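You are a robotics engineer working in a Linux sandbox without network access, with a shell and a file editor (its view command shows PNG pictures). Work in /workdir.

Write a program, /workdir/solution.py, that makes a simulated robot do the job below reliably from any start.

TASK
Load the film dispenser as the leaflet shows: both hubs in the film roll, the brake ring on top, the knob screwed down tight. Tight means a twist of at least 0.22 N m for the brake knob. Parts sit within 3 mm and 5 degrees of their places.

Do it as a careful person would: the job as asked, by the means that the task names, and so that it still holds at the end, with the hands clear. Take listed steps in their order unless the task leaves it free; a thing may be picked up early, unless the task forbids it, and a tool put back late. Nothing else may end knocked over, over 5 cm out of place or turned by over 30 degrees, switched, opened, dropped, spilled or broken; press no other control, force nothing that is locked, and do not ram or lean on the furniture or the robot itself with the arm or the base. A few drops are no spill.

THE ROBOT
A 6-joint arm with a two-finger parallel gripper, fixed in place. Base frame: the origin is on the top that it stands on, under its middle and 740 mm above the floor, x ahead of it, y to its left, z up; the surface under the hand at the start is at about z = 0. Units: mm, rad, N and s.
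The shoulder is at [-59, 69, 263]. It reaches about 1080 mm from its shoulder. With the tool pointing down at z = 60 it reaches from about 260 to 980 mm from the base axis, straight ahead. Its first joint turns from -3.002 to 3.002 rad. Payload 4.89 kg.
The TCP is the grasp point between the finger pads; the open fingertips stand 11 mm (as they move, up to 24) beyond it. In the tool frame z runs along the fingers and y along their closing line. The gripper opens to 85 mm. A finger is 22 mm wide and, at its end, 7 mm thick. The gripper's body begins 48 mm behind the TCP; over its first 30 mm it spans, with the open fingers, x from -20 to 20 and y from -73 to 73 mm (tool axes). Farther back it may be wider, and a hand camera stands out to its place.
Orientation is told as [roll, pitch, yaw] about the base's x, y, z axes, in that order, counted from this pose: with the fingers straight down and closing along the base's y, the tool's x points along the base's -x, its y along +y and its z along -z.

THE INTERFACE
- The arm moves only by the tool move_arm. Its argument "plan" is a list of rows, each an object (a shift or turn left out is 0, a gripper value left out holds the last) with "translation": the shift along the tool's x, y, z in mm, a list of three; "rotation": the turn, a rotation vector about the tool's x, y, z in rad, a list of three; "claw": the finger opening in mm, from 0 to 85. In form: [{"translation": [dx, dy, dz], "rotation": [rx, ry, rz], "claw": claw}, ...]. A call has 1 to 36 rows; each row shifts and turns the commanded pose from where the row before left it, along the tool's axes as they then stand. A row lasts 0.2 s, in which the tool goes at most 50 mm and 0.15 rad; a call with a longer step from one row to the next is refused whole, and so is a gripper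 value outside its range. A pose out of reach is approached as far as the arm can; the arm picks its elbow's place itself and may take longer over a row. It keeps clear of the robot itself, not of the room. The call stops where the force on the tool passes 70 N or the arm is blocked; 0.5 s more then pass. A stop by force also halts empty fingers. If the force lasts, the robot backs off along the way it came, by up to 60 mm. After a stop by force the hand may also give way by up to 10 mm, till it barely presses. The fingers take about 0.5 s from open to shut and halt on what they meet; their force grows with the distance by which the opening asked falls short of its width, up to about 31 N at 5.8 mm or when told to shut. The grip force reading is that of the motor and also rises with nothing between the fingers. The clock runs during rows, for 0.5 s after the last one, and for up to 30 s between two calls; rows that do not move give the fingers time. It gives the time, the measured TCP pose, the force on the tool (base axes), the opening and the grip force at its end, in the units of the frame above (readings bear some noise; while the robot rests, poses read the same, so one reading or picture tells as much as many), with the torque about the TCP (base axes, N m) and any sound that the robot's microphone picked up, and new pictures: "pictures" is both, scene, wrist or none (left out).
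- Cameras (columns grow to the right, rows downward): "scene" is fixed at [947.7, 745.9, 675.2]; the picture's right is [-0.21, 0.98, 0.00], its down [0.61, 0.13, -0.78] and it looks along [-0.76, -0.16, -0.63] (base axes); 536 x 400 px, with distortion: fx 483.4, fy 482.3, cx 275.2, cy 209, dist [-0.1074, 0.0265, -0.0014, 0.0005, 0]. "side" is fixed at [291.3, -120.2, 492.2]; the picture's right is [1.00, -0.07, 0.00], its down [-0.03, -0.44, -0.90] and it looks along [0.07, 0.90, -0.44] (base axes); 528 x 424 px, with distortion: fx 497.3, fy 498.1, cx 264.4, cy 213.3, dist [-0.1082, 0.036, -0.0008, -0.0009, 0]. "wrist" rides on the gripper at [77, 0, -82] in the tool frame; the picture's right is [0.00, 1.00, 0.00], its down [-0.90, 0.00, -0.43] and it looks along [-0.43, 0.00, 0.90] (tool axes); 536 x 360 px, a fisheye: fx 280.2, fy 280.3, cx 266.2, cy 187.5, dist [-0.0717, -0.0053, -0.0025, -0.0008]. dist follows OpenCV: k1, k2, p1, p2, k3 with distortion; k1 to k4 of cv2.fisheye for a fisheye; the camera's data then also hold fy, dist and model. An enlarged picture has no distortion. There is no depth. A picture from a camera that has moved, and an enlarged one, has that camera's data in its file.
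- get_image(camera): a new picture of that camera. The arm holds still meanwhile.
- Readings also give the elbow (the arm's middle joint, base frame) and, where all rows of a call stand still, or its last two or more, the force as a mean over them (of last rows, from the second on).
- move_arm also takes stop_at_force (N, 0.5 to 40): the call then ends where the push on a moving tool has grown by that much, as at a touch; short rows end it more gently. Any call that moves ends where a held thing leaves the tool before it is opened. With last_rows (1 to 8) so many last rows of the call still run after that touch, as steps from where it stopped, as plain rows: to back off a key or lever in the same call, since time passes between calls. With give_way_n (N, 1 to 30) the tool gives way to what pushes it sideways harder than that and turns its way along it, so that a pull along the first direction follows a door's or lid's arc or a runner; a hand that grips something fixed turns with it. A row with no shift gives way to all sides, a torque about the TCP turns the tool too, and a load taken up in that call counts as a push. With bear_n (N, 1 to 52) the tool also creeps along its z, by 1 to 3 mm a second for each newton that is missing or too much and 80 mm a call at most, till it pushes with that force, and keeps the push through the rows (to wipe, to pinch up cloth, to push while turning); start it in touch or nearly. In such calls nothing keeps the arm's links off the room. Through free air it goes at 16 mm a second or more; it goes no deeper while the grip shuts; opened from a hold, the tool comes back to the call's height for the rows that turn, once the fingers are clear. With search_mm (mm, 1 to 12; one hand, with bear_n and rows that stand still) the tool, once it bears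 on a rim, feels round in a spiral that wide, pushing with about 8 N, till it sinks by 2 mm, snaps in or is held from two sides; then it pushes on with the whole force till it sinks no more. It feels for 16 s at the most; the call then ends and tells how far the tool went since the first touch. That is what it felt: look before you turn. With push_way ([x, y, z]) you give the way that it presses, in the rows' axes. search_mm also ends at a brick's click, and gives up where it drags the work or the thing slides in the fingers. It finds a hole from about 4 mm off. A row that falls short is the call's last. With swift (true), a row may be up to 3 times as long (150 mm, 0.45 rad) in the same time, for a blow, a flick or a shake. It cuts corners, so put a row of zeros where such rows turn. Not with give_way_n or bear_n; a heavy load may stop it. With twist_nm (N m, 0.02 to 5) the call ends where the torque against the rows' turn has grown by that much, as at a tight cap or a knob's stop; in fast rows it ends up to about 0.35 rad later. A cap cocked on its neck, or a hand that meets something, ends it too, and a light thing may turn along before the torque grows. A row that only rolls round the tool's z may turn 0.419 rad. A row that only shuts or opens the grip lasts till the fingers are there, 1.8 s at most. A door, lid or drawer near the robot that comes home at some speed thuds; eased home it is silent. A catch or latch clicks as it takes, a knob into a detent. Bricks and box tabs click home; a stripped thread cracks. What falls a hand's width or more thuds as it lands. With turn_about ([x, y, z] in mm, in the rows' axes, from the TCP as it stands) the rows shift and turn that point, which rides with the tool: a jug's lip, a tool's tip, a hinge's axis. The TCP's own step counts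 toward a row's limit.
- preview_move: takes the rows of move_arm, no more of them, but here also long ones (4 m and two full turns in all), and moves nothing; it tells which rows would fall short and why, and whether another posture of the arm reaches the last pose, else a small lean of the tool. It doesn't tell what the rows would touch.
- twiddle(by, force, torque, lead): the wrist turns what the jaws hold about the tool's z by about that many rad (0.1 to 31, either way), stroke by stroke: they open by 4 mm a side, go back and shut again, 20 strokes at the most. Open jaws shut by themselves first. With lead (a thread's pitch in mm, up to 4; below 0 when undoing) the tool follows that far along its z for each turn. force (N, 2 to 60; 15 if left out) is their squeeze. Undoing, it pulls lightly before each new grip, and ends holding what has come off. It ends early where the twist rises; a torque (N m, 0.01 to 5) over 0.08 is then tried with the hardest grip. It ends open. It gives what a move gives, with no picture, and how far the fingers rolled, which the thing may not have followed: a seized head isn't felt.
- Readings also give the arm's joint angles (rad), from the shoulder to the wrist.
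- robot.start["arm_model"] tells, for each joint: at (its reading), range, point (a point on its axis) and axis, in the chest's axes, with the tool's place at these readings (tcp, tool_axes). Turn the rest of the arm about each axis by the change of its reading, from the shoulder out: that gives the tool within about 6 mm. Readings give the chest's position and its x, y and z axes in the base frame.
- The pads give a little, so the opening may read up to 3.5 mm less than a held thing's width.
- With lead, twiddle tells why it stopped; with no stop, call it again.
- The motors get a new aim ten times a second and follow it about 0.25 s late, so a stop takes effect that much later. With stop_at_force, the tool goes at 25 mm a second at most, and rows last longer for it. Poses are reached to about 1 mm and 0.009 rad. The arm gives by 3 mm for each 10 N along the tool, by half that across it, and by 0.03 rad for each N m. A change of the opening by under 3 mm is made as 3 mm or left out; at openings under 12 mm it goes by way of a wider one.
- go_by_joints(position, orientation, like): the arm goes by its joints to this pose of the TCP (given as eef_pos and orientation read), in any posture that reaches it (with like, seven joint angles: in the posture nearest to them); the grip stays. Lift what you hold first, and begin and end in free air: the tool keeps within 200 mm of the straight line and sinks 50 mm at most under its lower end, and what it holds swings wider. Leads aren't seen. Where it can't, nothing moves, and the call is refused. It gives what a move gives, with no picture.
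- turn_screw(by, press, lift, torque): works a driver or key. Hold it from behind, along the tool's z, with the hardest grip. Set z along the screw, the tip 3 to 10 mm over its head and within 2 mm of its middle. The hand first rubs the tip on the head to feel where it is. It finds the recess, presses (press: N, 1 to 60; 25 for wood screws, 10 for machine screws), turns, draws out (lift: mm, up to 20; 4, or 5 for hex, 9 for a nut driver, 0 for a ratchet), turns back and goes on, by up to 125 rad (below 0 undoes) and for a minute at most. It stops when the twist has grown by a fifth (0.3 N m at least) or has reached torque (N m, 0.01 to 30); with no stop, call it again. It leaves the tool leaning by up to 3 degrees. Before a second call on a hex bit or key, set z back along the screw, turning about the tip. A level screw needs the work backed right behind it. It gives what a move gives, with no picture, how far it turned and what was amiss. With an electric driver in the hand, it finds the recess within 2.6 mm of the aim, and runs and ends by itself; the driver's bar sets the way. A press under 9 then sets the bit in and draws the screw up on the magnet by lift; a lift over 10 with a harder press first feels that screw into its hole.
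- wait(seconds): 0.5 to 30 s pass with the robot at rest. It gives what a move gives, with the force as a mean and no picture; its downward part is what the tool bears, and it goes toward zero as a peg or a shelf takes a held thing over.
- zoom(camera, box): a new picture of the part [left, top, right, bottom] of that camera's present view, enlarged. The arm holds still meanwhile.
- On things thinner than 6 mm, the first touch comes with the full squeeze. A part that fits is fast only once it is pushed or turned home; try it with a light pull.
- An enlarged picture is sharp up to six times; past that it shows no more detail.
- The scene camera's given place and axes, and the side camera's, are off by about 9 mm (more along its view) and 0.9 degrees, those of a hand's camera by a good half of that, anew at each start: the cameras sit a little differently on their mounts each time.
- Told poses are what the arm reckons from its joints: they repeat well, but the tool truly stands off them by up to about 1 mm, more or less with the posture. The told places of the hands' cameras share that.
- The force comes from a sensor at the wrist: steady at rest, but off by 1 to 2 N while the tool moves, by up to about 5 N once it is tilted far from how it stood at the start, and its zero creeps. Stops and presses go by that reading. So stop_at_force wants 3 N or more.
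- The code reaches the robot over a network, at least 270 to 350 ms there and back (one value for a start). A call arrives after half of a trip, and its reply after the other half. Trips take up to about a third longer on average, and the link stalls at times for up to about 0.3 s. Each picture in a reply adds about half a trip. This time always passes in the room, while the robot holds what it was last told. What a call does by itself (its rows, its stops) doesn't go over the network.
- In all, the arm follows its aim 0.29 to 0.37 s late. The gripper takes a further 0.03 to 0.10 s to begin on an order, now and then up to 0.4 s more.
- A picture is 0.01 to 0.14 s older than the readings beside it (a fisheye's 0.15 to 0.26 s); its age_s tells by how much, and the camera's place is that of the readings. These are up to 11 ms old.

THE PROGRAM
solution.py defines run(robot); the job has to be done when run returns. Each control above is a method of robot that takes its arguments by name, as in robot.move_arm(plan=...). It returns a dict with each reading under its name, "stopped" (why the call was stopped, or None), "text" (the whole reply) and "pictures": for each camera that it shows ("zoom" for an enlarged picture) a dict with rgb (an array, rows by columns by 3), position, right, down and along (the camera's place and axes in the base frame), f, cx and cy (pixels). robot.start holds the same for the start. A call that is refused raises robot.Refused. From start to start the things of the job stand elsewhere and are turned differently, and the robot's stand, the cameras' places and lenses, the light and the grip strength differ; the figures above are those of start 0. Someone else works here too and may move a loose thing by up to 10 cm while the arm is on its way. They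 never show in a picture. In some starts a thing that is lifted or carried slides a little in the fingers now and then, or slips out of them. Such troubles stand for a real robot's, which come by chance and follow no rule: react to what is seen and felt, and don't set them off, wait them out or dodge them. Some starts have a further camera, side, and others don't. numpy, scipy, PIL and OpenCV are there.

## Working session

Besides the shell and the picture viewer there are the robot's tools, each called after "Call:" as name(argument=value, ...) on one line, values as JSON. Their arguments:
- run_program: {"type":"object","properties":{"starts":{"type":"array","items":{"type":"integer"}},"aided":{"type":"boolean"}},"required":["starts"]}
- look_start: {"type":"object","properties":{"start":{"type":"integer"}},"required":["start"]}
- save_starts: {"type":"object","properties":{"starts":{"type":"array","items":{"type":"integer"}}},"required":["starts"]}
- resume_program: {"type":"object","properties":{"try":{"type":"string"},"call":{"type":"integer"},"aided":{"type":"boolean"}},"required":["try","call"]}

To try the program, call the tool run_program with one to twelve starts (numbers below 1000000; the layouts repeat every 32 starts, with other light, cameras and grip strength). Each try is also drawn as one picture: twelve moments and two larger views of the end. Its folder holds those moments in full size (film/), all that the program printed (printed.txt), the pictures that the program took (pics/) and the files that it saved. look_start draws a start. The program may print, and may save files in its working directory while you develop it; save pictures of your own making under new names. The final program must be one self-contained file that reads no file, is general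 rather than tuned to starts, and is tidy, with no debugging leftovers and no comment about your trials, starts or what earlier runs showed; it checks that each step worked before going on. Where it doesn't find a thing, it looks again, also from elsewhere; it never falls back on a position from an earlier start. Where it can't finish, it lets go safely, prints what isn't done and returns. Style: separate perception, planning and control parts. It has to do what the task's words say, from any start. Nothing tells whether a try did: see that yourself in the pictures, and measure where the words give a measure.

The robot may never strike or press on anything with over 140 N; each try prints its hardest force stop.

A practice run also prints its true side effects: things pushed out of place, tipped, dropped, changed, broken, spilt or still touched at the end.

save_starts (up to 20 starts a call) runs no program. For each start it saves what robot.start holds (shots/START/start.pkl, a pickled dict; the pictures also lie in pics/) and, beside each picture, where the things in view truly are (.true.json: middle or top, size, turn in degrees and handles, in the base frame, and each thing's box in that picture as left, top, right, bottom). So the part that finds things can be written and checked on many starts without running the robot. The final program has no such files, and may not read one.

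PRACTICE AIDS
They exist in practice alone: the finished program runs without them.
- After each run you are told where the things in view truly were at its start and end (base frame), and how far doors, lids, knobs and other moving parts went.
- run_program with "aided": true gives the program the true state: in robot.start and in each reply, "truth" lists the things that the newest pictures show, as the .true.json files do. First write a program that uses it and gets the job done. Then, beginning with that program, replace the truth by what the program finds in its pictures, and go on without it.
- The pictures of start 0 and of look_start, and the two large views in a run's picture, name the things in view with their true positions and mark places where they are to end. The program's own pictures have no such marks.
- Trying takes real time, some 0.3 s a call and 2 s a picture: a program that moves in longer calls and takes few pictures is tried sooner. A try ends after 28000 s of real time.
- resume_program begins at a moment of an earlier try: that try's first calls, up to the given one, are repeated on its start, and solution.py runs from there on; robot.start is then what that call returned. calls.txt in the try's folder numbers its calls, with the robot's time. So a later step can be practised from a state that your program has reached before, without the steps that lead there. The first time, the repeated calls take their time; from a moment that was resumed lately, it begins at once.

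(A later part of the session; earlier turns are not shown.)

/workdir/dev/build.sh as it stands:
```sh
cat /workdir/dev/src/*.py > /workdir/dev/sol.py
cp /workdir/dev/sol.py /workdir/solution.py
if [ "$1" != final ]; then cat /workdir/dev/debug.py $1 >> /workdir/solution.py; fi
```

```bash
cd /workdir && cat dev/src/06_control.py
```

```text
# ======================================================================================
# Control
# ======================================================================================

class Setback(Exception):
    """A step did not go as planned. The job looks again and goes on from what it finds."""


class Arm:
    """Moves the arm and the fingers, and keeps the latest readings."""
    GIVE = 0.15                  # mm for each newton across the tool

    def __init__(self, robot):
        self.robot = robot
        self.load = None
        self.missed = []         # poses that it did not get to
        self.note(robot.start)

    def note(self, reply):
        """Take in a reply; gives why the call was stopped, if it was."""
        axes = Rotation.from_euler("xyz", reply["orientation"]).as_matrix() @ tool_axes(0.0, 0.0)
        self.pose = frame(axes, reply["eef_pos"])
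        self.force = np.array(reply["force"])
        self.opening = float(np.clip(reply["grip_width"], 0, WIDEST_OPENING))
        if self.load and (self.opening < 12 or "left the tool" in (reply["stopped"] or "")):
            part, self.load = self.load.part, None
            raise Setback(f"the {part.name} left the fingers")
        return reply["stopped"]

    def blockers(self, subject):
        blockers = [(solid, self.pose) for solid in hand_model(round(self.opening)).solids]
        if self.load and self.load.part is not subject:
            blockers += [(solid, self.pose @ self.load.pose) for solid in self.load.part.solids]
        return blockers

    def follow(self, poses, **guards):
        """Pass through the poses, one to a row; gives whether a guard or an obstacle stopped it."""
        poses = np.concatenate([self.pose[None], poses])
        rows = [{"translation": step[:3, 3].tolist(), "rotation": rotation_vector(step[:3, :3]).tolist()}
                for step in np.linalg.inv(poses[:-1]) @ poses[1:]]
        return any(self.note(self.robot.move_arm(plan=rows[first:first + 36], pictures="none", **guards))
                   for first in range(0, len(rows), 36))

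    def slide(self, goal, step=20.0, **guards):
        """Go straight to the goal, so many millimetres to a row."""
        change = np.r_[(goal - self.pose)[:3, 3], rotation_vector(goal[:3, :3] @ self.pose[:3, :3].T)]
        count = int(max(length(change[:3]) / step, length(change[3:]) / 0.1)) + 1
        return self.follow([nudged(self.pose, change * (row + 1) / count) for row in range(count)], **guards)

    def set_opening(self, opening):
        if abs(opening - self.opening) > 3:
            self.note(self.robot.move_arm(plan=[{"claw": float(opening)}], pictures="none"))

    def let_go(self):
        self.load = None
        self.set_opening(min(self.opening + 18, WIDEST_OPENING))

    def twiddle(self, angle, torque):
        """Turn what is between the fingers down its thread; gives whether the twist rose to the torque."""
        stop = self.note(self.robot.twiddle(by=angle, force=15, torque=torque, lead=THREAD_PITCH))
        if stop and "rose to the torque" not in stop:
            raise Setback(f"the turning ended early: {stop}")
        return bool(stop)

    def pause(self, seconds):
        self.note(self.robot.wait(seconds=seconds))


# ======================================================================================
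# The job
# ======================================================================================

ATTEMPTS = 16                # for one part, counting each turning over and each new grip
SEAT_TOLERANCE = 2.0
AIMED_TWIST = 1.3 * TIGHT_TWIST
# (where the dispenser is to be in the tool frame, lean, wrist roll)
CALIBRATION_LOOKS = (((-25, 0, 240), 0.0, 1.8), ((10, 60, 190), 0.3, 0.6),
                     ((-30, -70, 250), -0.3, -0.6), ((0, 0, 180), 0.0, -1.8))


class Job:
    def __init__(self, robot):
        self.robot = robot
        self.arm = Arm(robot)
        self.room = Room()
        self.eyes = Eyes(robot, self.arm, self.room)
        self.planner = Planner(Kinematics(robot.start), self.room, self.arm)
        self.release_tilt = None     # how the part in the fingers is to be set down, if not on the spindle
        self.free_force = None       # the force reading while that part touches nothing else
        self.knob_tight = False

    def persist(self, step, *arguments):
        """Repeat the step until it says that it is done; gives whether it got there."""
        for _ in range(ATTEMPTS):
            try:
                if step(*arguments):
                    return True
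            except (Setback, self.robot.Refused) as trouble:
                print(f"Setback: {trouble}.")
        return False

    # ---- moving about

    def travel(self, goal):
        """Go to the goal by a clear route; the way down among the things is looked at first, and felt for."""
        legs = None if goal is None else self.planner.route(goal)
        if legs is None:
            self.arm.missed += [] if goal is None else [goal]
            raise Setback("there is no clear way to the next pose")
        low = self.planner.lowest(goal) < HOVER - 10
        brisk = [pose for leg in (legs[:-1] if low else legs) for pose in [*leg[2:-1:3], leg[-1], leg[-1]]]
        stopped = bool(brisk) and self.arm.follow(brisk)
        if low and not stopped:
            for thing in self.eyes.gone():
                self.locate(thing)
                raise Setback(f"the {thing.name} was not where it had been seen")
            stopped = self.arm.follow(self.planner.sweep(self.arm.pose, goal), stop_at_force=8)
        if stopped or length(apply(self.arm.pose, 100 * np.eye(3)) - apply(goal, 100 * np.eye(3))).max() > 12:
            self.arm.missed.append(goal)
            raise Setback("the arm did not get to its pose")

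    def rise(self):
        height = HOVER - self.planner.lowest(self.arm.pose)
        if height > 0:
            self.arm.slide(self.planner.kinematics.within_reach(shifted(self.arm.pose, height * UP)))

    def look_at(self, target, aim, lean=0.0, roll=None):
        if not self.arm.load and self.planner.lowest(self.arm.pose) > HOVER - 10:
            self.arm.set_opening(WIDEST_OPENING)
        self.travel(self.planner.viewpoint(target, aim, lean, roll))

    # ---- finding things

    def places_to_search(self, thing, last):
        """(target, wrist roll) for each further look: where it was, where the fixed cameras hint, then all over."""
        if last is not None:
            yield point_of(last, thing.middle), None
        for roll in (-1.5, 1.5):
            for camera in self.eyes.fixed:
                for spot in self.eyes.spots(thing, camera)[:2]:
                    yield spot, roll
            for x in (-350, 0, 350):
                yield point_of(self.room.leaflet, (x, -250 + 70 * roll, 0)), roll

    def locate(self, thing):
        last = self.room.places.pop(thing, None)
        pose = self.eyes.scan(thing)
        for target, roll in () if pose is not None else self.places_to_search(thing, last):
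            try:
                self.look_at(target, (-70, 0, 250), roll=roll)
            except Setback:
                continue
            pose = self.eyes.scan(thing, target)
            if pose is not None:
                break
        if pose is None:
            raise Setback(f"the {thing.name} is nowhere to be seen")
        self.room.note(thing, pose)

    def find_leaflet(self):
        """Place the leaflet, the one obstacle that the hand cannot simply pass over; if need be, look all round."""
        found = max(find_leaflet(self.eyes.wide(camera)) for camera in self.eyes.fixed)
        below = np.multiply(self.robot.start["eef_pos"], (1, 1, 0))
        for roll in (2.4, 0.8, -0.8, -2.4):
            if found.merit > SURE:
                break
            self.look_at(below, (0, 0, 400), roll=roll)
            found = max(found, find_leaflet(self.eyes.wide()))
        if found.merit < LIKELY:
            raise Setback("the leaflet is nowhere to be seen")
        self.room.leaflet = found.pose
        return True

    def calibrate(self):
        """Find the dispenser and see it from several sides, which shows how the wrist camera truly sits."""
        stack = self.room.stack
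        if stack not in self.room.places:
            self.locate(stack)
        looks = []
        for aim, lean, roll in CALIBRATION_LOOKS:
            before = self.room.places[stack]
            self.look_at(point_of(before, (0, 25, 60)), aim, lean, roll)
            pose = self.eyes.confirm(stack, before, 30)
            if pose is None:
                self.locate(stack)
            else:
                self.room.note(stack, pose)
            if length(self.room.spindle - before[:3, 3]) > 35:
                looks.clear()
            looks.append((self.arm.pose, self.room.places[stack]))
        pose = self.eyes.calibrate(looks) if len(looks) == len(CALIBRATION_LOOKS) else None
        if pose is None:
            raise Setback("the looks at the dispenser do not agree")
        self.room.note(stack, pose)
        return True

    def survey(self):
        self.look_at(point_of(self.room.leaflet, (0, -80, 0)), (-20, 0, 420))
        found = find_leaflet(self.eyes.wide())
        if found.merit > SURE:
            self.room.leaflet = found.pose
        for part in PARTS:
            pose = self.eyes.scan(part)
            if pose is not None:
                self.room.note(part, pose)
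        for part in PARTS:
            if part not in self.room.places:
                self.locate(part)
        return True

    def check_place(self, thing, tolerance):
        """See again just where the thing is, which has to be near where it was thought to be."""
        before = self.room.places[thing]
        pose = self.eyes.confirm(thing, before, 1.7 * tolerance)
        if pose is None:
            pose = self.eyes.examine(thing, point_of(before, thing.middle), 20)
        if pose is None:
            self.locate(thing)
        else:
            self.room.note(thing, pose)
        axis = np.outer((0, thing.points[:, 2].max()), UP)
        if pose is None or length(apply(pose, axis) - apply(before, axis)).max() > tolerance:
            raise Setback(f"the {thing.name} was not where it had been seen")

    def inspect_spindle(self, part):
        """Note the part's pose if it is on the spindle."""
        self.look_at(self.room.spindle + (part.seat + part.middle[2]) * UP, (-10, 0, max(140, 230 - part.seat)), -0.3)
        self.room.places[part] = frame(origin=self.room.spindle + part.seat * UP)
        try:
            self.check_place(self.room.stack, 12)
        finally:
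            del self.room.places[part]
        pose = self.eyes.on_spindle(part)
        if pose is not None:
            self.room.note(part, pose)

    # ---- handling a part

    def push_clear(self, part):
        """Push a hemmed-in part some way into the open, if that can be done."""
        stroke = self.planner.shove(part)
        if stroke is not None:
            self.rise()
            self.arm.set_opening(0)
            self.travel(stroke[0])
            if self.arm.slide(stroke[1], 4, stop_at_force=4):
                self.arm.missed.append(stroke[0])
            self.arm.slide(stroke[0], 10)

    def pick_up(self, part):
        pick = self.planner.pick(part)
        if pick is None:
            self.push_clear(part)
            self.locate(part)
            raise Setback(f"the fingers could not get round the {part.name}")
        planned_for, standoff = self.room.places[part], frame(origin=-STANDOFF * UP)
        self.arm.set_opening(approach_opening(pick.width))
        self.travel(pick.tool @ standoff)
        self.check_place(part, 12)
        tool = realigned(pick.tool, planned_for, self.room.places[part])
        self.arm.slide(tool @ standoff)
        if self.arm.slide(tool, 5, stop_at_force=6) and length((self.arm.pose - tool)[:3, 3]) > 3:
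            self.arm.missed.append(tool)
            self.arm.slide(tool @ standoff)
            raise Setback(f"the hand met something on its way to the {part.name}")
        self.check_place(part, 4)
        self.free_force = self.arm.force
        self.arm.set_opening(0)
        pose = upright(part, self.room.places.pop(part))
        if abs(self.arm.opening - pick.width) > 4.5:
            self.arm.set_opening(approach_opening(pick.width))
            self.arm.slide(tool @ standoff)
            raise Setback(f"the fingers did not close on the {part.name} as they should")
        self.arm.load, self.release_tilt = Load(part, np.linalg.inv(self.arm.pose) @ pose), pick.release_tilt

    def held_pose(self):
        return self.arm.pose @ self.arm.load.pose

    def set_down(self, part):
        """Rest the held part on a free spot of the bench."""
        grip = np.linalg.inv(self.arm.load.pose)
        grip = frame(turn("z", -yaw_of(grip))) @ grip
        tool = cheapest(*self.planner.setting_down(part, grip[None], self.release_tilt or 0.0, self.arm.opening))
        self.travel(None if tool is None else shifted(tool, 15 * UP))
        self.arm.slide(shifted(tool, -4 * UP), 2, stop_at_force=4)
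        self.room.note(part, self.held_pose())
        self.arm.let_go()
        self.arm.slide(self.arm.pose @ frame(origin=-STANDOFF * UP))
        self.arm.pause(1.0)

    def with_foot_at(self, height):
        """The tool pose that has the held part upright on the spindle's axis."""
        return realigned(self.arm.pose, self.held_pose(), frame(origin=self.room.spindle + height * UP))

    def foot_height(self):
        return self.held_pose()[2, 3] - self.room.spindle[2]

    def thread(self, part):
        """Bring the held part over the spindle and feel it onto the tip."""
        seated = cheapest(*self.planner.threading(part, np.linalg.inv(self.arm.load.pose)[None]))
        if seated is None:
            self.release_tilt = 0.0
            raise Setback(f"the {part.name} cannot go on the spindle as it is held")
        self.travel(self.planner.hover(part, seated))
        self.check_place(self.room.stack, 12)
        self.arm.slide(self.with_foot_at(HOVER))
        load = self.eyes.in_hand(self.arm.load)
        if load is None:
            self.arm.pause(0.5)
            self.release_tilt = 0.0
            raise Setback(f"it is not clear how the {part.name} sits in the fingers")
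        self.arm.load = load
        if tilt_of(self.held_pose()) > 0.12:
            raise Setback(f"the {part.name} has turned in the fingers")
        self.arm.slide(self.with_foot_at(SPINDLE_TOP + 8), 5)
        self.free_force = self.arm.force
        self.arm.slide(self.with_foot_at(SPINDLE_TOP + 3), 2, stop_at_force=4)
        for force in (4, 10):
            self.arm.slide(self.with_foot_at(SPINDLE_TOP - 12), 2, stop_at_force=force)
            if self.is_threaded(self.held_pose()):
                return
        self.arm.missed.append(seated)
        self.rise()
        raise Setback(f"the {part.name} met the tip of the spindle")

    def heed_spindle(self):
        """Where the spindle pushes the held part sideways, correct the part's place in the fingers."""
        push = (self.arm.force - self.free_force) * (1, 1, 0)
        if length(push) > 2:
            held = frame(self.held_pose()[:3, :3], self.room.spindle + self.foot_height() * UP - Arm.GIVE * push)
            self.arm.load.pose = np.linalg.inv(self.arm.pose) @ held

    def push_home(self, part):
        """Take the held part down the spindle to its seat, pushing harder where it sticks."""
        forces, sticks = (6, 15, 30), 0
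        while sticks < len(forces) and self.foot_height() > part.seat + SEAT_TOLERANCE:
            left = self.foot_height() - part.seat
            height, step = (max(left - 35, 6), 5) if left > 8 else (-4, 2)
            self.heed_spindle()
            self.arm.slide(self.with_foot_at(part.seat + height), step, stop_at_force=forces[sticks])
            sticks = sticks + 1 if self.foot_height() - part.seat > left - 1.5 else 0
        self.arm.let_go()

    def screw_down(self):
        """Turn the knob, which rests on its thread, until the twist rises."""
        self.arm.load, self.knob_tight = None, False
        for angle in (2, 6, 12, 12, 12, 12):
            tight = self.arm.twiddle(angle, AIMED_TWIST)
            if self.arm.opening < 2 * KNOB.waist[0]:
                self.arm.set_opening(WIDEST_OPENING)
                raise Setback("the brake knob is no longer between the fingers")
            if tight:
                self.knob_tight = True
                return

    def load(self, part):
        """One round of work on the part; gives whether it was found finished."""
        if self.room.stack not in self.room.places:
            self.locate(self.room.stack)
        if not self.arm.load:
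            if part not in self.room.places:
                self.rise()
                self.inspect_spindle(part)
            if part not in self.room.places:
                self.locate(part)
            if self.is_seated(part) and (part is not KNOB or self.knob_tight):
                self.room.count_loaded(part)
                return True
            self.pick_up(part)
        if not self.is_threaded(self.held_pose()):
            self.arm.slide(shifted(self.arm.pose, 20 * UP), 10)
            if self.release_tilt is not None:
                self.set_down(part)
                self.locate(part)
                return False
            self.thread(part)
        if part is KNOB:
            self.screw_down()
        else:
            self.push_home(part)
        return False

    def is_threaded(self, pose):
        x, y, z = pose[:3, 3] - self.room.spindle
        return np.hypot(x, y) < 3 and z < SPINDLE_TOP - 5 and tilt_of(pose) < 0.08

    def is_seated(self, part):
        pose = upright(part, self.room.places[part])
        return self.is_threaded(pose) and abs(pose[2, 3] - self.room.spindle[2] - part.seat) < SEAT_TOLERANCE

    def withdraw(self):
        """Leave the hand empty and above everything."""
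        if self.arm.load:
            self.rise()
            self.set_down(self.arm.load.part)
        self.rise()
        return True

    def work(self):
        if all(self.persist(step) for step in (self.find_leaflet, self.calibrate, self.survey)):
            for part in PARTS:
                if not self.persist(self.load, part):
                    break
        self.persist(self.withdraw)
        left = [part.name for part in PARTS[self.room.loaded:]]
        print("Not done: " + ", ".join(left) + "." if left else "The dispenser is loaded and its knob is tight.")


def run(robot):
    Job(robot).work()
```

```bash
cd /workdir && bash dev/build.sh && python -c "import ast;ast.parse(open('solution.py').read())" && cat dev/debug.py && cat dev/x_tip.py && cat dev/plan2.py
```

```text
# ---------------- development recorder
import pickle as _pk, time as _time, traceback as _tb
np.set_printoptions(precision=1, suppress=True, linewidth=220)
import builtins as _bi
_OUT=[]
def _p(*a): _OUT.append(' '.join(' '.join(str(x).split()) for x in a))
def print(*a): _p('>>',*a); _bi.print('[%d]'%_J[0].robot.n,*a)
_LOG=[]; _TR={}; _J=[]; _BEST={}
_N={'film roll':'stretch film roll'}
class _Rec:
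    def __init__(s,r): s._r=r; s.start=r.start; s.Refused=r.Refused; s.n=0; s.t=0
    def __getattr__(s,name):
        f=getattr(s._r,name)
        def g(**k):
            r=f(**k); s.n+=1
            for t in r.get('truth') or []: _TR[t['name']]=t
            if 'eef_pos' in r and name not in('zoom','get_image'):
                s.t=r['time_s']
                ex=[l[:110] for l in r['text'].split('\n') if l.split(':')[0] not in("joints allow a turn about the tool's z of",'time_s','eef_pos','orientation','force','wrist_torque','grip_width','gripper_force','joint angles','elbow','chest position','chest axes','mean force')]
                ex=[e.split(':')[0]+' FORCE' if 'changed by as much' in e else e for e in ex]
                _p('    #%d'%s.n,name[:4],len(k.get('plan',[])),'t%.0f'%r['time_s'],np.array(r['eef_pos']),'F',r['force'],'Tz',r['wrist_torque'][2],'w',r['grip_width'],*ex)
            return r
        return g
_match=match
def match(thing,guess,view,slack):
    m=_match(thing,guess,view,slack)
    if id(view) not in _BEST:
        _BEST[id(view)]=e=dict(keep=view,name=thing.name,n=_J[0].room.loaded,merit=-1,call=_J[0].robot.n,pic=view.pic,vpose=view.pose,tool=_J[0].arm.pose,opening=_J[0].arm.opening,truth=dict(_TR),places={t.name:p for t,p in _J[0].room.places.items()}); _LOG.append(e)
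    e=_BEST[id(view)]
    if m.merit>e['merit']: e.update(merit=m.merit,pose=m.pose,guess=guess,slack=slack)
    return m
_vi=View.__init__
def _vinit(s,p,m=None): _vi(s,p,m); s.pic=p
View.__init__=_vinit
def _wrap(name):
    f=getattr(Eyes,name)
    def g(s,th,*a,**k):
        n0=len(_LOG); t=_time.process_time(); r=f(s,th,*a,**k); P=r; x=''
        if name=='in_hand':
            if r is not None: P=s.arm.pose@r.pose; x=f'slid {(r.pose-th.pose)[:3,3]} y {r.pose[1,3]:.1f} {np.degrees(r.pose[:3,2]-th.pose[:3,2])}'
            th=th.part
        if name=='confirm' and r is not None: x=f'moved {(r-a[0])[:3,3]}'
        if name=='on_spindle' and r is not None: x=f'off {r[:3,3]-s.room.spindle-th.seat*UP}'
        T=_TR.get(_N.get(th.name,th.name))
        if T and P is not None:
            c=(th.points.min(0)+th.points.max(0))/2 if th in PARTS else (0,27.5,80.4)
            x+=f" ERR {point_of(P,c)-T['centre']} tilt {T['tilt']}"
        elif T: x+=f" true {T['centre']} tilt {T['tilt']}"
        _p('  ',name,th.name,'log',len(_LOG)-1,'m %.2f'%(_LOG[-1]['merit'] if len(_LOG)>n0 else -1),None if P is None else f'{P[:3,3]} t{np.degrees(tilt_of(P)):.1f}',x,'%.1fs'%(_time.process_time()-t))
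        for e in _LOG[n0:]: e['keep']._gradients={}; e['keep'].__dict__.pop('tones',None); e['kind']=name
        return r
    setattr(Eyes,name,g)
for _n in('confirm','examine','on_spindle','in_hand'): _wrap(_n)
def _say(cls,name,after=None):
    f=getattr(cls,name)
    def g(s,*a,**k):
        if not after: _p(name.upper(),*[x.name for x in a if isinstance(x,Thing)])
        r=f(s,*a,**k)
        if after: _p(' ',name,after(s,r,*a))
        return r
    setattr(cls,name,g)
for _n in('locate','pick_up','thread','set_down','inspect_spindle','screw_down'): _say(Job,_n)
_say(Eyes,'calibrate',lambda s,r,*a:f'{s.mount_error[:3,3]} {rotation_vector(s.mount_error[:3,:3])*1000} {None if r is None else r[:3,3]} dis {s.disagreement:.2f}')
_say(Planner,'pick',lambda s,r,*a:r and f'lean {np.arcsin(r.tool[2,0]):.2f} roll {s.kinematics.roll(r.tool):.1f} w {r.width} release {r.release_tilt}')
_lg=Arm.let_go
def _let(s):
    if s.load: _p('  let_go foot %.1f'%((s.pose@s.load.pose)[2,3]-s.load.part.seat))
    _lg(s)
Arm.let_go=_let
_fl=find_leaflet
def find_leaflet(v):
    r=_fl(v); _p('  leaflet %.2f'%r.merit,r.pose[:2,3],np.degrees(bearing(r.pose[:3,0]))); return r
_WIDE=[]
_sp=Eyes.spots; _cs=colour_spots
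def colour_spots(th,v):
    _WIDE.append(dict(name=th.name,pic=v.pic,call=_J[0].robot.n,truth=dict(_TR))); return _cs(th,v)
def _spots(s,th,cam):
    r=_sp(s,th,cam); _p('  spots',cam,len(_WIDE)-1,r[:3].round(0).tolist()); return r
Eyes.spots=_spots
def _main(job): job.work()
def run(robot):
    job=Job(_Rec(robot)); _J.append(job)
    try: _main(job)
    finally:
        for e in _LOG: e.pop('keep')
        _pk.dump(_WIDE,open('wide.pkl','wb')); _pk.dump(_LOG,open('log.pkl','wb')); print('END t',job.robot.t); open('debug.txt','w').write('\n'.join(_OUT)+'\n')

_pick0=Planner.pick
_WANT={}
def _pick(s,part):
    if not _WANT:
        up=int(abs(_J[0].robot.start['eef_pos'][0]))%2
        print('MODE upside down' if up else 'MODE lying')
        _WANT.update({BLACK_HUB:[1.75,np.pi] if up else [1.75],ROLL:[np.pi/2],ORANGE_HUB:[1.22,2.8] if up else [1.22],RING:[] if up else [np.pi/2],KNOB:[np.pi/2,2.9] if up else [0.7]})
    if _WANT[part]:
        rel=_WANT[part][0]; tilt=tilt_of(upright(part,s.room.places[part]))
        tool=s.best_pick(part,girth_grips(part),2*part.girth[0],rel,2 if np.sin(tilt)>.85 else 24)
        if tool is not None: return Pick(tool,2*part.girth[0],rel)
        print('cannot upset',part.name); _WANT[part].clear()
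    return _pick0(s,part)
Planner.pick=_pick
_sd=Job.set_down
def _set(s,part):
    _sd(s,part)
    if _WANT[part]: print('UPSET',part.name,_WANT[part].pop(0))
Job.set_down=_set
import sys; sys.path.insert(0,'dev')
from plan import *
import collections
from multiprocessing import Pool
def one(a):
    s,k,tilt,where=a; part=PARTS[k]; rng=np.random.default_rng(s*100+k)
    d,kin,room,arm,pl=setup(s); home=room.places[part][:3,3]
    for p in PARTS[:k]: room.count_loaded(p)
    for _ in range(400):
        ax=turn('z',rng.uniform(0,7))@turn('y',tilt)
        spot=home+(room.spindle-home)*rng.uniform(0,1)+rng.normal(0,45,3) if where=='bench' else point_of(room.places[room.stack],(rng.uniform(-45,45),rng.uniform(-40,95),0))
        P=part.resting(ax,spot,0 if where=='bench' else 14.01); pts=apply(P,np.vstack(part.skins))
        if min(b.distance(apply(np.linalg.inv(q),pts)).min() for b,q in room.fixtures()+[(b,q) for t,q in pl.others(part).items() for b in t.blocks])>-1: break
    else: return part.name,tilt,where,'-'
    room.places[part]=P; p=pl.pick(part)
    if p is None:
        q=pl.shove(part); arm.opening=0
        return part.name,tilt,where,'NONE' if q is None else 'shove'+('X' if go(pl,q[0])=='X' else '')
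    arm.opening=approach_opening(p.width); r=go(pl,p.tool@frame(origin=-STANDOFF*UP))
    return part.name,tilt,where,(str(p.release_tilt)[:4]+('X' if r=='X' else ''))
if __name__=='__main__':
    J=[(s,k,t,w) for k,p in enumerate(PARTS) for t in p.rests for w in('bench','plate') for s in range(0,32,3) if t or w=='plate']
    R=collections.defaultdict(collections.Counter)
    for n,t,w,r in Pool(2).imap(one,J): R[n,round(t,2),w][r]+=1
    for k,v in R.items(): print(*k,dict(v))
```

Call:
run_program(starts=[16,17,18,19,20,21,22,23,24,25,26,28], aided=true)

```text
start 16: the program ran to its end; ended at 586 s after 331 calls; force stops 0; side effects: none; picture: runs/012_start16/film.png
truly, at the start (base frame, mm): film dispenser middle [821.0, 256.0, 80.0], turned 164.0 degrees; black hub middle [602.0, 278.0, 16.0], turned 134.0 degrees; stretch film roll middle [1046.0, 193.0, 50.0], turned -109.0 degrees; orange hub middle [672.0, 92.0, 17.0], turned -23.0 degrees; brake ring middle [584.0, 142.0, 5.0], turned 93.0 degrees; brake knob middle [472.0, 329.0, 13.0], turned -119.0 degrees
truly, at the end (base frame, mm): film dispenser middle [821.0, 256.0, 80.0], turned 164.0 degrees; black hub middle [829.0, 283.0, 30.0], turned 43.0 degrees; stretch film roll middle [830.0, 283.0, 74.0], turned -69.0 degrees; orange hub middle [672.0, 92.0, 17.0], turned -23.0 degrees; brake ring middle [584.0, 142.0, 5.0], turned 93.0 degrees; brake knob middle [472.0, 329.0, 13.0], turned -119.0 degrees; leaflet middle [840.0, 515.0, 133.0], turned -14.0 degrees
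[331] Not done: film roll, orange hub, brake ring, brake knob.
[331] END t 585.9

start 17: the program ran to its end; ended at 474 s after 176 calls; force stops 0; side effects: none; picture: runs/012_start17/film.png
truly, at the start (base frame, mm): film dispenser middle [485.0, -231.0, 80.0], turned 33.0 degrees; black hub middle [420.0, -98.0, 16.0], turned 34.0 degrees; stretch film roll middle [653.0, -364.0, 50.0], turned 56.0 degrees; orange hub middle [687.0, -169.0, 17.0], turned 121.0 degrees; brake ring middle [547.0, -56.0, 5.0], turned 2.0 degrees; brake knob middle [312.0, 124.0, 13.0], turned 63.0 degrees; leaflet middle [647.0, 119.0, 133.0], turned -38.0 degrees
truly, at the end (base frame, mm): film dispenser middle [486.0, -232.0, 80.0], turned 33.0 degrees; black hub middle [502.0, -255.0, 30.0], turned 172.0 degrees; stretch film roll middle [502.0, -256.0, 74.0], turned 59.0 degrees; orange hub middle [502.0, -255.0, 119.0], turned 106.0 degrees; brake ring middle [502.0, -255.0, 141.0], turned -14.0 degrees; brake knob middle [501.0, -255.0, 158.0], turned -28.0 degrees; leaflet middle [647.0, 119.0, 133.0], turned -38.0 degrees
[42] Setback: the black hub was not where it had been seen.
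[176] The dispenser is loaded and its knob is tight.
[176] END t 472.6

start 18: the program ran to its end; ended at 466 s after 179 calls; force stops 0; side effects: none; picture: runs/012_start18/film.png
truly, at the start (base frame, mm): film dispenser middle [344.0, 826.0, 80.0], turned 41.0 degrees; black hub middle [336.0, 516.0, 16.0], turned -34.0 degrees; stretch film roll middle [445.0, 596.0, 50.0], turned -28.0 degrees; orange hub middle [470.0, 749.0, 17.0], turned 180.0 degrees; brake ring middle [130.0, 585.0, 5.0], turned -58.0 degrees; brake knob middle [282.0, 715.0, 13.0], turned -45.0 degrees
truly, at the end (base frame, mm): film dispenser middle [344.0, 824.0, 80.0], turned 40.0 degrees; black hub middle [362.0, 803.0, 30.0], turned -22.0 degrees; stretch film roll middle [362.0, 803.0, 74.0], turned 31.0 degrees; orange hub middle [362.0, 804.0, 119.0], turned -162.0 degrees; brake ring middle [362.0, 804.0, 141.0], turned -61.0 degrees; brake knob middle [362.0, 803.0, 158.0], turned -75.0 degrees; leaflet middle [89.0, 852.0, 133.0], turned 45.0 degrees
[179] The dispenser is loaded and its knob is tight.
[179] END t 464.6

start 19: the program ran to its end; ended at 472 s after 171 calls; force stops 0; side effects: none; picture: runs/012_start19/film.png
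truly, at the start (base frame, mm): film dispenser middle [615.0, 28.0, 80.0], turned -99.0 degrees; black hub middle [415.0, -129.0, 16.0], turned 128.0 degrees; stretch film roll middle [607.0, -104.0, 50.0], turned 162.0 degrees; orange hub middle [845.0, 6.0, 17.0], turned 140.0 degrees; brake ring middle [330.0, -254.0, 5.0], turned -46.0 degrees; brake knob middle [299.0, -174.0, 13.0], turned 165.0 degrees; leaflet middle [302.0, 216.0, 133.0], turned 3.0 degrees
truly, at the end (base frame, mm): film dispenser middle [610.0, 29.0, 80.0], turned -99.0 degrees; black hub middle [583.0, 33.0, 30.0], turned -136.0 degrees; stretch film roll middle [583.0, 33.0, 74.0], turned 176.0 degrees; orange hub middle [583.0, 33.0, 119.0], turned 136.0 degrees; brake ring middle [583.0, 33.0, 141.0], turned 14.0 degrees; brake knob middle [583.0, 34.0, 158.0], turned -84.0 degrees; leaflet middle [302.0, 216.0, 133.0], turned 3.0 degrees
[171] The dispenser is loaded and its knob is tight.
[171] END t 470.4

start 20: the program ran to its end; ended at 565 s after 232 calls; force stops 0; side effects: none; picture: runs/012_start20/film.png
truly, at the start (base frame, mm): film dispenser middle [628.0, -157.0, 80.0], turned 64.0 degrees; black hub middle [434.0, -117.0, 16.0], turned -123.0 degrees; stretch film roll middle [594.0, -385.0, 50.0], turned 124.0 degrees; orange hub middle [431.0, -245.0, 17.0], turned -1.0 degrees; brake ring middle [391.0, 39.0, 5.0], turned -176.0 degrees; brake knob middle [304.0, 108.0, 13.0], turned -51.0 degrees; leaflet middle [658.0, 103.0, 133.0], turned -43.0 degrees
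truly, at the end (base frame, mm): film dispenser middle [628.0, -157.0, 80.0], turned 64.0 degrees; black hub middle [653.0, -170.0, 30.0], turned -81.0 degrees; stretch film roll middle [653.0, -170.0, 74.0], turned 156.0 degrees; orange hub middle [653.0, -170.0, 119.0], turned 30.0 degrees; brake ring middle [653.0, -170.0, 141.0], turned 179.0 degrees; brake knob middle [653.0, -169.0, 158.0], turned 18.0 degrees; leaflet middle [658.0, 103.0, 133.0], turned -43.0 degrees
[91] Setback: the film roll was not where it had been seen.
[154] Setback: the brake ring left the fingers.
[198] Setback: the brake knob left the fingers.
[232] The dispenser is loaded and its knob is tight.
[232] END t 563.3

start 21: the program ran to its end; ended at 675 s after 260 calls; force stops 0; side effects: none; picture: runs/012_start21/film.png
truly, at the start (base frame, mm): film dispenser middle [702.0, 31.0, 80.0], turned 81.0 degrees; black hub middle [641.0, 258.0, 16.0], turned 99.0 degrees; stretch film roll middle [776.0, 368.0, 50.0], turned 125.0 degrees; orange hub middle [880.0, 200.0, 17.0], turned 98.0 degrees; brake ring middle [798.0, 181.0, 5.0], turned 100.0 degrees; brake knob middle [528.0, 219.0, 13.0], turned -170.0 degrees
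truly, at the end (base frame, mm): film dispenser middle [702.0, 31.0, 80.0], turned 81.0 degrees; black hub middle [729.0, 27.0, 30.0], turned 74.0 degrees; stretch film roll middle [730.0, 27.0, 74.0], turned 98.0 degrees; orange hub middle [730.0, 26.0, 119.0], turned 83.0 degrees; brake ring middle [730.0, 27.0, 141.0], turned 83.0 degrees; brake knob middle [729.0, 26.0, 158.0], turned 128.0 degrees
[31] Setback: the black hub was not where it had been seen.
[41] Setback: the black hub left the fingers.
[78] Setback: the black hub left the fingers.
[116] Setback: the black hub left the fingers.
[260] The dispenser is loaded and its knob is tight.
[260] END t 673.5

start 22: the program ran to its end; ended at 456 s after 168 calls; force stops 0; side effects: none; picture: runs/012_start22/film.png
truly, at the start (base frame, mm): film dispenser middle [309.0, 728.0, 80.0], turned 136.0 degrees; black hub middle [231.0, 553.0, 16.0], turned 110.0 degrees; stretch film roll middle [557.0, 773.0, 50.0], turned -1.0 degrees; orange hub middle [435.0, 847.0, 17.0], turned -99.0 degrees; brake ring middle [359.0, 609.0, 5.0], turned 72.0 degrees; brake knob middle [457.0, 678.0, 13.0], turned 78.0 degrees; leaflet middle [216.0, 934.0, 133.0], turned 41.0 degrees
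truly, at the end (base frame, mm): film dispenser middle [310.0, 729.0, 80.0], turned 136.0 degrees; black hub middle [329.0, 749.0, 30.0], turned -162.0 degrees; stretch film roll middle [329.0, 749.0, 74.0], turned 14.0 degrees; orange hub middle [328.0, 748.0, 119.0], turned -97.0 degrees; brake ring middle [329.0, 749.0, 141.0], turned 75.0 degrees; brake knob middle [329.0, 749.0, 158.0], turned 169.0 degrees; leaflet middle [216.0, 934.0, 133.0], turned 41.0 degrees
[168] The dispenser is loaded and its knob is tight.
[168] END t 454.3

start 23: the program ran to its end; ended at 332 s after 194 calls; force stops 0; side effects: none; picture: runs/012_start23/film.png
truly, at the start (base frame, mm): film dispenser middle [70.0, 562.0, 80.0], turned -114.0 degrees; black hub middle [201.0, 396.0, 16.0], turned 177.0 degrees; stretch film roll middle [136.0, 688.0, 50.0], turned 69.0 degrees; orange hub middle [346.0, 534.0, 17.0], turned 131.0 degrees; brake ring middle [209.0, 519.0, 5.0], turned -144.0 degrees; brake knob middle [-119.0, 287.0, 13.0], turned -83.0 degrees; leaflet middle [-69.0, 742.0, 133.0], turned 45.0 degrees
truly, at the end (base frame, mm): film dispenser middle [70.0, 562.0, 80.0], turned -114.0 degrees; black hub middle [45.0, 573.0, 30.0], turned 93.0 degrees; stretch film roll middle [45.0, 573.0, 74.0], turned 56.0 degrees; orange hub middle [45.0, 573.0, 119.0], turned 159.0 degrees; brake ring middle [45.0, 573.0, 141.0], turned -128.0 degrees; brake knob middle [301.0, 480.0, 13.0], turned -144.0 degrees
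[154] Setback: the arm did not get to its pose.
[156] Setback: the arm did not get to its pose.
[158] Setback: the arm did not get to its pose.
[160] Setback: the arm did not get to its pose.
[162] Setback: the arm did not get to its pose.
[164] Setback: the arm did not get to its pose.
[166] Setback: the arm did not get to its pose.
[168] Setback: the arm did not get to its pose.
[170] Setback: the arm did not get to its pose.
[172] Setback: the arm did not get to its pose.
[174] Setback: the arm did not get to its pose.
[176] Setback: the arm did not get to its pose.
[178] Setback: the arm did not get to its pose.
[180] Setback: the arm did not get to its pose.
[182] Setback: the arm did not get to its pose.
[184] Setback: the arm did not get to its pose.
[194] Not done: brake knob.
[194] END t 332.1

start 24: the program ran to its end; ended at 665 s after 276 calls; force stops 0; side effects: none; picture: runs/012_start24/film.png
truly, at the start (base frame, mm): film dispenser middle [795.0, 276.0, 80.0], turned 5.0 degrees; black hub middle [647.0, 316.0, 16.0], turned 168.0 degrees; stretch film roll middle [1019.0, 91.0, 50.0], turned -177.0 degrees; orange hub middle [629.0, 186.0, 17.0], turned 39.0 degrees; brake ring middle [792.0, 133.0, 5.0], turned -9.0 degrees; brake knob middle [527.0, 244.0, 13.0], turned 45.0 degrees
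truly, at the end (base frame, mm): film dispenser middle [794.0, 274.0, 80.0], turned 4.0 degrees; black hub middle [797.0, 247.0, 30.0], turned -159.0 degrees; stretch film roll middle [796.0, 246.0, 74.0], turned -130.0 degrees; orange hub middle [796.0, 246.0, 119.0], turned 43.0 degrees; brake ring middle [796.0, 246.0, 141.0], turned -15.0 degrees; brake knob middle [796.0, 247.0, 158.0], turned 51.0 degrees; leaflet middle [796.0, 555.0, 133.0], turned 3.0 degrees
[58] Setback: the black hub left the fingers.
[114] Setback: the black hub left the fingers.
[188] Setback: the orange hub left the fingers.
[276] The dispenser is loaded and its knob is tight.
[276] END t 663.2

start 25: the program ran to its end; ended at 601 s after 239 calls; force stops 0; side effects: none; picture: runs/012_start25/film.png
truly, at the start (base frame, mm): film dispenser middle [65.0, 509.0, 80.0], turned -142.0 degrees; black hub middle [340.0, 429.0, 16.0], turned -150.0 degrees; stretch film roll middle [80.0, 799.0, 50.0], turned -58.0 degrees; orange hub middle [220.0, 597.0, 17.0], turned 91.0 degrees; brake ring middle [217.0, 457.0, 5.0], turned 20.0 degrees; brake knob middle [275.0, 271.0, 13.0], turned -12.0 degrees; leaflet middle [-147.0, 454.0, 133.0], turned 90.0 degrees
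truly, at the end (base frame, mm): film dispenser middle [65.0, 509.0, 80.0], turned -141.0 degrees; black hub middle [48.0, 531.0, 30.0], turned 58.0 degrees; stretch film roll middle [49.0, 531.0, 74.0], turned -73.0 degrees; orange hub middle [48.0, 531.0, 119.0], turned 105.0 degrees; brake ring middle [48.0, 531.0, 141.0], turned 44.0 degrees; brake knob middle [48.0, 531.0, 158.0], turned -111.0 degrees; leaflet middle [-147.0, 454.0, 133.0], turned 90.0 degrees
[173] Setback: the brake knob was not where it had been seen.
[183] Setback: the brake knob left the fingers.
[239] The dispenser is loaded and its knob is tight.
[239] END t 599.6

start 26: the program ran to its end; ended at 1593 s after 1081 calls; force stops 0; side effects: film hub low on the floor; picture: runs/012_start26/film.png
truly, at the start (base frame, mm): film dispenser middle [512.0, 573.0, 80.0], turned 48.0 degrees; black hub middle [345.0, 772.0, 16.0], turned 109.0 degrees; stretch film roll middle [573.0, 729.0, 50.0], turned -132.0 degrees; orange hub middle [423.0, 893.0, 17.0], turned -148.0 degrees; brake ring middle [76.0, 482.0, 5.0], turned -142.0 degrees; brake knob middle [262.0, 740.0, 13.0], turned -42.0 degrees
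truly, at the end (base frame, mm): film dispenser middle [512.0, 573.0, 80.0], turned 48.0 degrees; stretch film roll middle [573.0, 729.0, 50.0], turned -132.0 degrees; orange hub middle [423.0, 893.0, 17.0], turned -148.0 degrees; brake ring middle [76.0, 482.0, 5.0], turned -142.0 degrees; brake knob middle [262.0, 740.0, 13.0], turned -42.0 degrees; leaflet middle [83.0, 827.0, 133.0], turned 59.0 degrees
[53] Setback: the black hub left the fingers.
[122] Setback: the black hub is nowhere to be seen.
[192] Setback: the black hub is nowhere to be seen.
[258] Setback: the black hub is nowhere to be seen.
[325] Setback: the black hub is nowhere to be seen.
[394] Setback: the black hub is nowhere to be seen.
[464] Setback: the black hub is nowhere to be seen.
[534] Setback: the black hub is nowhere to be seen.
[601] Setback: the black hub is nowhere to be seen.
[668] Setback: the black hub is nowhere to be seen.
[737] Setback: the black hub is nowhere to be seen.
[806] Setback: the black hub is nowhere to be seen.
[875] Setback: the black hub is nowhere to be seen.
[944] Setback: the black hub is nowhere to be seen.
[1012] Setback: the black hub is nowhere to be seen.
[1081] Setback: the black hub is nowhere to be seen.
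[1081] Not done: black hub, film roll, orange hub, brake ring, brake knob.
[1081] END t 1589.2

start 28: the program ran to its end; ended at 469 s after 177 calls; force stops 0; side effects: none; picture: runs/012_start28/film.png
truly, at the start (base frame, mm): film dispenser middle [291.0, 777.0, 80.0], turned 20.0 degrees; black hub middle [398.0, 598.0, 16.0], turned 140.0 degrees; stretch film roll middle [485.0, 765.0, 50.0], turned -61.0 degrees; orange hub middle [602.0, 825.0, 17.0], turned -76.0 degrees; brake ring middle [273.0, 515.0, 5.0], turned 144.0 degrees; brake knob middle [382.0, 511.0, 13.0], turned 136.0 degrees
truly, at the end (base frame, mm): film dispenser middle [291.0, 775.0, 80.0], turned 20.0 degrees; black hub middle [300.0, 749.0, 30.0], turned 160.0 degrees; stretch film roll middle [300.0, 750.0, 74.0], turned -57.0 degrees; orange hub middle [300.0, 749.0, 119.0], turned -63.0 degrees; brake ring middle [300.0, 749.0, 141.0], turned 156.0 degrees; brake knob middle [300.0, 749.0, 158.0], turned -150.0 degrees; leaflet middle [62.0, 846.0, 133.0], turned 46.0 degrees
[177] The dispenser is loaded and its knob is tight.
[177] END t 468.1
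```

```bash
cd /workdir && cat dev/seg.sh; grep -n "INSPECT\|THREAD\|PICK_UP" runs/012_start16/debug.txt | head -20; bash dev/seg.sh 012 16 75 125 | cut -c1-230
```

```text
# seg.sh RUN START FROM TO
awk -v a=$3 -v b=$4 '/^#[0-9]+ /{n=substr($1,2)+0} n>=a&&n<=b' /workdir/runs/$(printf %03d $1)_start$2/debug.txt | cut -c1-200
37:PICK_UP black hub
48:THREAD black hub
67:INSPECT_SPINDLE black hub
71:PICK_UP film roll
82:THREAD film roll
99:INSPECT_SPINDLE film roll
104:PICK_UP film roll
119:INSPECT_SPINDLE film roll
123:PICK_UP film roll
138:INSPECT_SPINDLE film roll
142:PICK_UP film roll
157:INSPECT_SPINDLE film roll
161:PICK_UP film roll
176:INSPECT_SPINDLE film roll
181:PICK_UP film roll
196:INSPECT_SPINDLE film roll
200:PICK_UP film roll
215:INSPECT_SPINDLE film roll
219:PICK_UP film roll
234:INSPECT_SPINDLE film rollawk: fatal: cannot open file `/workdir/runs/010_start16/debug.txt' for reading: No such file or directory
```

```bash
cd /workdir && bash dev/seg.sh 012 23 143 162 | cut -c1-330
```

```text
awk: fatal: cannot open file `/workdir/runs/010_start23/debug.txt' for reading: No such file or directory
```

```bash
cd /workdir && bash dev/seg.sh 012 26 40 62 | cut -c1-260
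```

```text
awk: fatal: cannot open file `/workdir/runs/010_start26/debug.txt' for reading: No such file or directory
```

View /workdir/runs/012_start26/film.png

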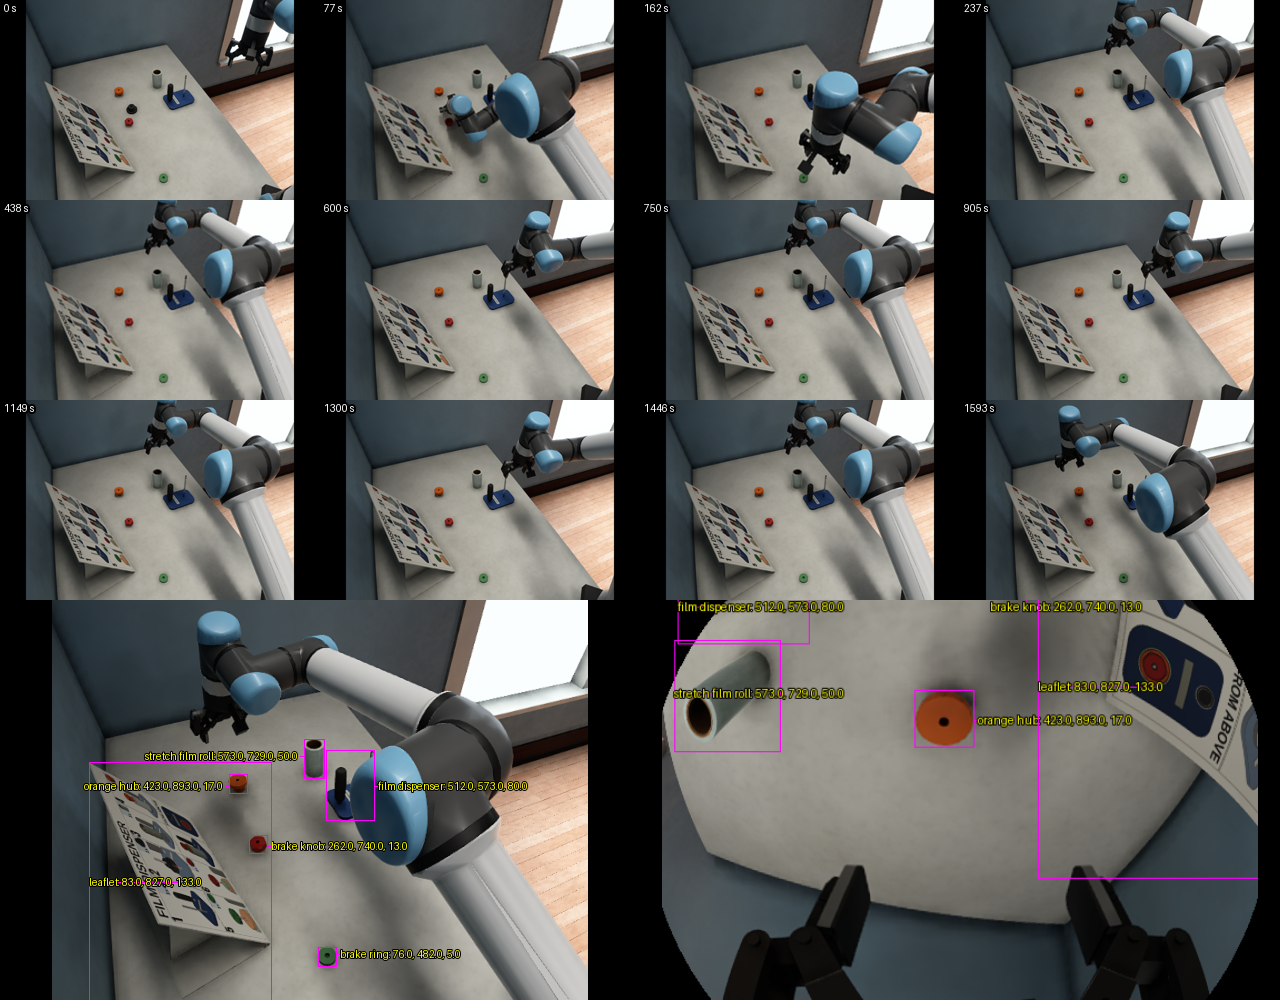

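```bash
cd /workdir && bash dev/seg.sh 12 16 70 122
```

```text
#71 move 1 t122 [1044.3 192.7 100.4] F [-0.3, 0.7, 0.1] Tz -0.05 w 56.1
#72 move 3 t123 [1044.2 192.4 119.7] F [0.3, 0.5, -1.5] Tz -0.05 w 55.8
THREAD film roll
#73 move 17 t128 [779.9 231.5 281.3] F [-0.3, -0.6, -0.6] Tz 0.04 w 55.8
 confirm film dispenser log 21 m 0.78 [829.5 282.2 -1.1] t0.1 moved [ 0.5 -0.1 -1. ] ERR [ 0.8 -0.3 -0.7] tilt 0 0.2s
#75 move 4 t130 [829.2 282.2 280.3] F [-0.1, -0.4, -0.8] Tz 0.0 w 55.8
 in_hand film roll log 22 m 0.66 [829.6 283.9 181. ] t0.3 slid [-0.6 0.9 0.9] y 1.1 [ 0.3 -0.1 -0.2] ERR [-0.5 -0.3 1. ] tilt 0 0.6s
#77 move 3 t133 [829.7 280.9 267.7] F [-0.4, 0.0, -0.7] Tz -0.02 w 55.8
#78 move 3 t134 [829.8 280.8 260.7] F [-0.3, -0.1, -0.5] Tz 0.0 w 55.8
#79 move 7 t137 [829.2 281.5 248.2] F [0.3, -0.3, -0.4] Tz 0.04 w 55.8
#80 move 7 t139 [829.3 281.3 213. ] F [-0.1, -0.2, -0.5] Tz 0.01 w 55.8
#81 move 8 t142 [828.8 280.6 178.4] F [-0.4, -0.1, -0.4] Tz -0.02 w 55.8
#82 move 8 t144 [829.5 280.8 142.2] F [0.1, 0.0, -0.5] Tz 0.02 w 55.8
#83 move 3 t146 [829.4 281.1 128.2] F [-0.1, -0.3, -0.2] Tz 0.04 w 55.8
#84 move 5 t148 [829.4 281. 124.5] F [-0.2, -0.1, 1.5] Tz 0.01 w 55.8 stopped in row 5 FORCE
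#85 move 4 t149 [828.9 280.5 124.2] F [-0.2, -0.1, 1.7] Tz 0.03 w 55.8 stopped in row 4 FORCE
let_go foot 0.9
#86 move 1 t151 [829.7 281.1 124.2] F [0.4, -0.3, 0.5] Tz 0.05 w 74.1
#87 move 4 t152 [829.6 280.9 200.8] F [-0.4, -0.4, 0.4] Tz -0.01 w 74.1
INSPECT_SPINDLE film roll
#88 move 1 t154 [829.7 281.1 200.9] F [0.0, -0.3, 0.1] Tz 0.02 w 85.3
#89 move 8 t156 [779.4 233. 267.3] F [-0.1, 0.1, 0.4] Tz -0.02 w 85.3
 confirm film dispenser log 23 m 0.90 [829.9 282.6 -1.7] t0.2 moved [ 0.3 0.3 -0.6] ERR [ 1.1 -0.1 -1.4] tilt 0 0.2s
 on_spindle film roll log 24 m 0.86 [829.7 281.4 25. ] t0.1 off [-0.2 -1.2 2.8] ERR [-0.3 -0.6 1. ] tilt 0 0.3s
PICK_UP film roll
 pick lean -0.45 roll -0.6 w 56 release None
#92 move 1 t160 [779.4 233. 267.2] F [-0.1, 0.0, -0.2] Tz -0.03 w 77.9
#94 move 9 t166 [810.7 264. 174.7] F [0.1, 0.2, 1.0] Tz 0.01 w 77.9
 confirm film roll log 25 m 0.74 [829.7 281.3 24.5] t0.2 moved [-0. -0. -0.5] ERR [-0.3 -0.5 0.5] tilt 0 0.2s
#96 move 1 t167 [812.4 263.9 173.5] F [-0.6, -0.5, 0.4] Tz 0.01 w 77.9
#97 move 11 t170 [829.5 280.6 124. ] F [-0.5, -0.2, 0.6] Tz -0.02 w 77.9
 confirm film roll log 26 m 0.72 [829.6 281.5 24.7] t0.1 moved [-0. 0.2 0.2] ERR [-0.3 -0.4 0.7] tilt 0 0.2s
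#99 move 1 t173 [829.3 280.5 124.4] F [-0.5, -0.2, 0.6] Tz 0.01 w 56.1
#100 move 4 t175 [829.4 280.5 124.4] F [0.1, -0.5, 1.3] Tz 0.02 w 56.1 stopped in row 4 FORCE
#101 move 4 t177 [829.5 280.6 124.3] F [-5.2, -2.2, 11.9] Tz 0.02 w 56.1
#102 move 4 t178 [829.3 280.6 123.9] F [-4.3, -1.8, 23.1] Tz 0.0 w 56.1
let_go foot 0.2
#103 move 1 t180 [829.1 280.6 123.9] F [0.2, -0.3, 0.1] Tz 0.01 w 74.5
#104 move 4 t182 [828.2 280.7 188.7] F [-0.1, -0.3, 0.2] Tz 0.0 w 74.5
INSPECT_SPINDLE film roll
#105 move 8 t185 [780.7 233. 265.8] F [0.2, 0.1, 0.1] Tz 0.03 w 74.5
 confirm film dispenser log 27 m 0.91 [830. 282.7 -1.9] t0.2 moved [ 0.1 0.1 -0.2] ERR [ 1.3 0. -1.6] tilt 0 0.2s
 on_spindle film roll log 28 m 0.87 [830. 281.4 25. ] t0.1 off [-0. -1.3 2.8] ERR [-0. -0.5 1. ] tilt 0 0.3s
PICK_UP film roll
 pick lean -0.45 roll -0.8 w 56 release None
#108 move 1 t188 [780.7 233. 265.8] F [-0.1, 0.0, 0.3] Tz 0.01 w 78.5
#110 move 9 t194 [814.7 261.1 173.9] F [-0.3, -0.7, 0.6] Tz 0.03 w 78.5
 confirm film roll log 29 m 0.85 [829.5 281.1 25.4] t0.1 moved [-0.5 -0.3 0.4] ERR [-0.4 -0.8 1.4] tilt 0 0.2s
#112 move 1 t196 [814.6 261. 174.9] F [-0.2, -0.5, 0.2] Tz 0.02 w 78.5
#113 move 12 t199 [828.7 280.5 125.2] F [-0.3, -0.4, 1.1] Tz 0.03 w 78.5
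 confirm film roll log 30 m 0.72 [829.7 281.3 25. ] t0.2 moved [ 0.2 0.2 -0.4] ERR [-0.2 -0.6 1. ] tilt 0 0.2s
#115 move 1 t202 [828.8 280.1 125.5] F [-0.8, -0.6, 0.8] Tz 0.01 w 54.7
#116 move 4 t203 [829.1 280.3 125.5] F [-1.0, -0.3, 1.3] Tz 0.0 w 54.7 stopped in row 3 FORCE
#117 move 4 t205 [829.1 280.3 125.4] F [-4.5, -3.5, 13.9] Tz -0.02 w 54.7
#118 move 4 t207 [828.9 280.1 125.3] F [-2.2, 0.2, 24.5] Tz -0.03 w 54.7
let_go foot 0.8
#119 move 1 t209 [828.8 279.7 125.2] F [-0.4, -0.4, 0.7] Tz -0.02 w 72.4
#120 move 4 t211 [827.9 280.4 187.7] F [-0.1, 0.0, 0.1] Tz 0.0 w 72.4
INSPECT_SPINDLE film roll
#121 move 8 t213 [780.9 232.4 266.3] F [0.0, 0.0, -0.1] Tz 0.0 w 72.4
 confirm film dispenser log 31 m 0.92 [829.7 282.7 -2. ] t0.2 moved [-0.2 -0. -0.1] ERR [ 1.1 -0. -1.7] tilt 0 0.2s
 on_spindle film roll log 32 m 0.87 [829.5 281.5 24.9] t0.1 off [-0.2 -1.2 2.9] ERR [-0.5 -0.4 0.9] tilt 0 0.3s
PICK_UP film roll
 pick lean -0.45 roll -0.8 w 56 release None
```

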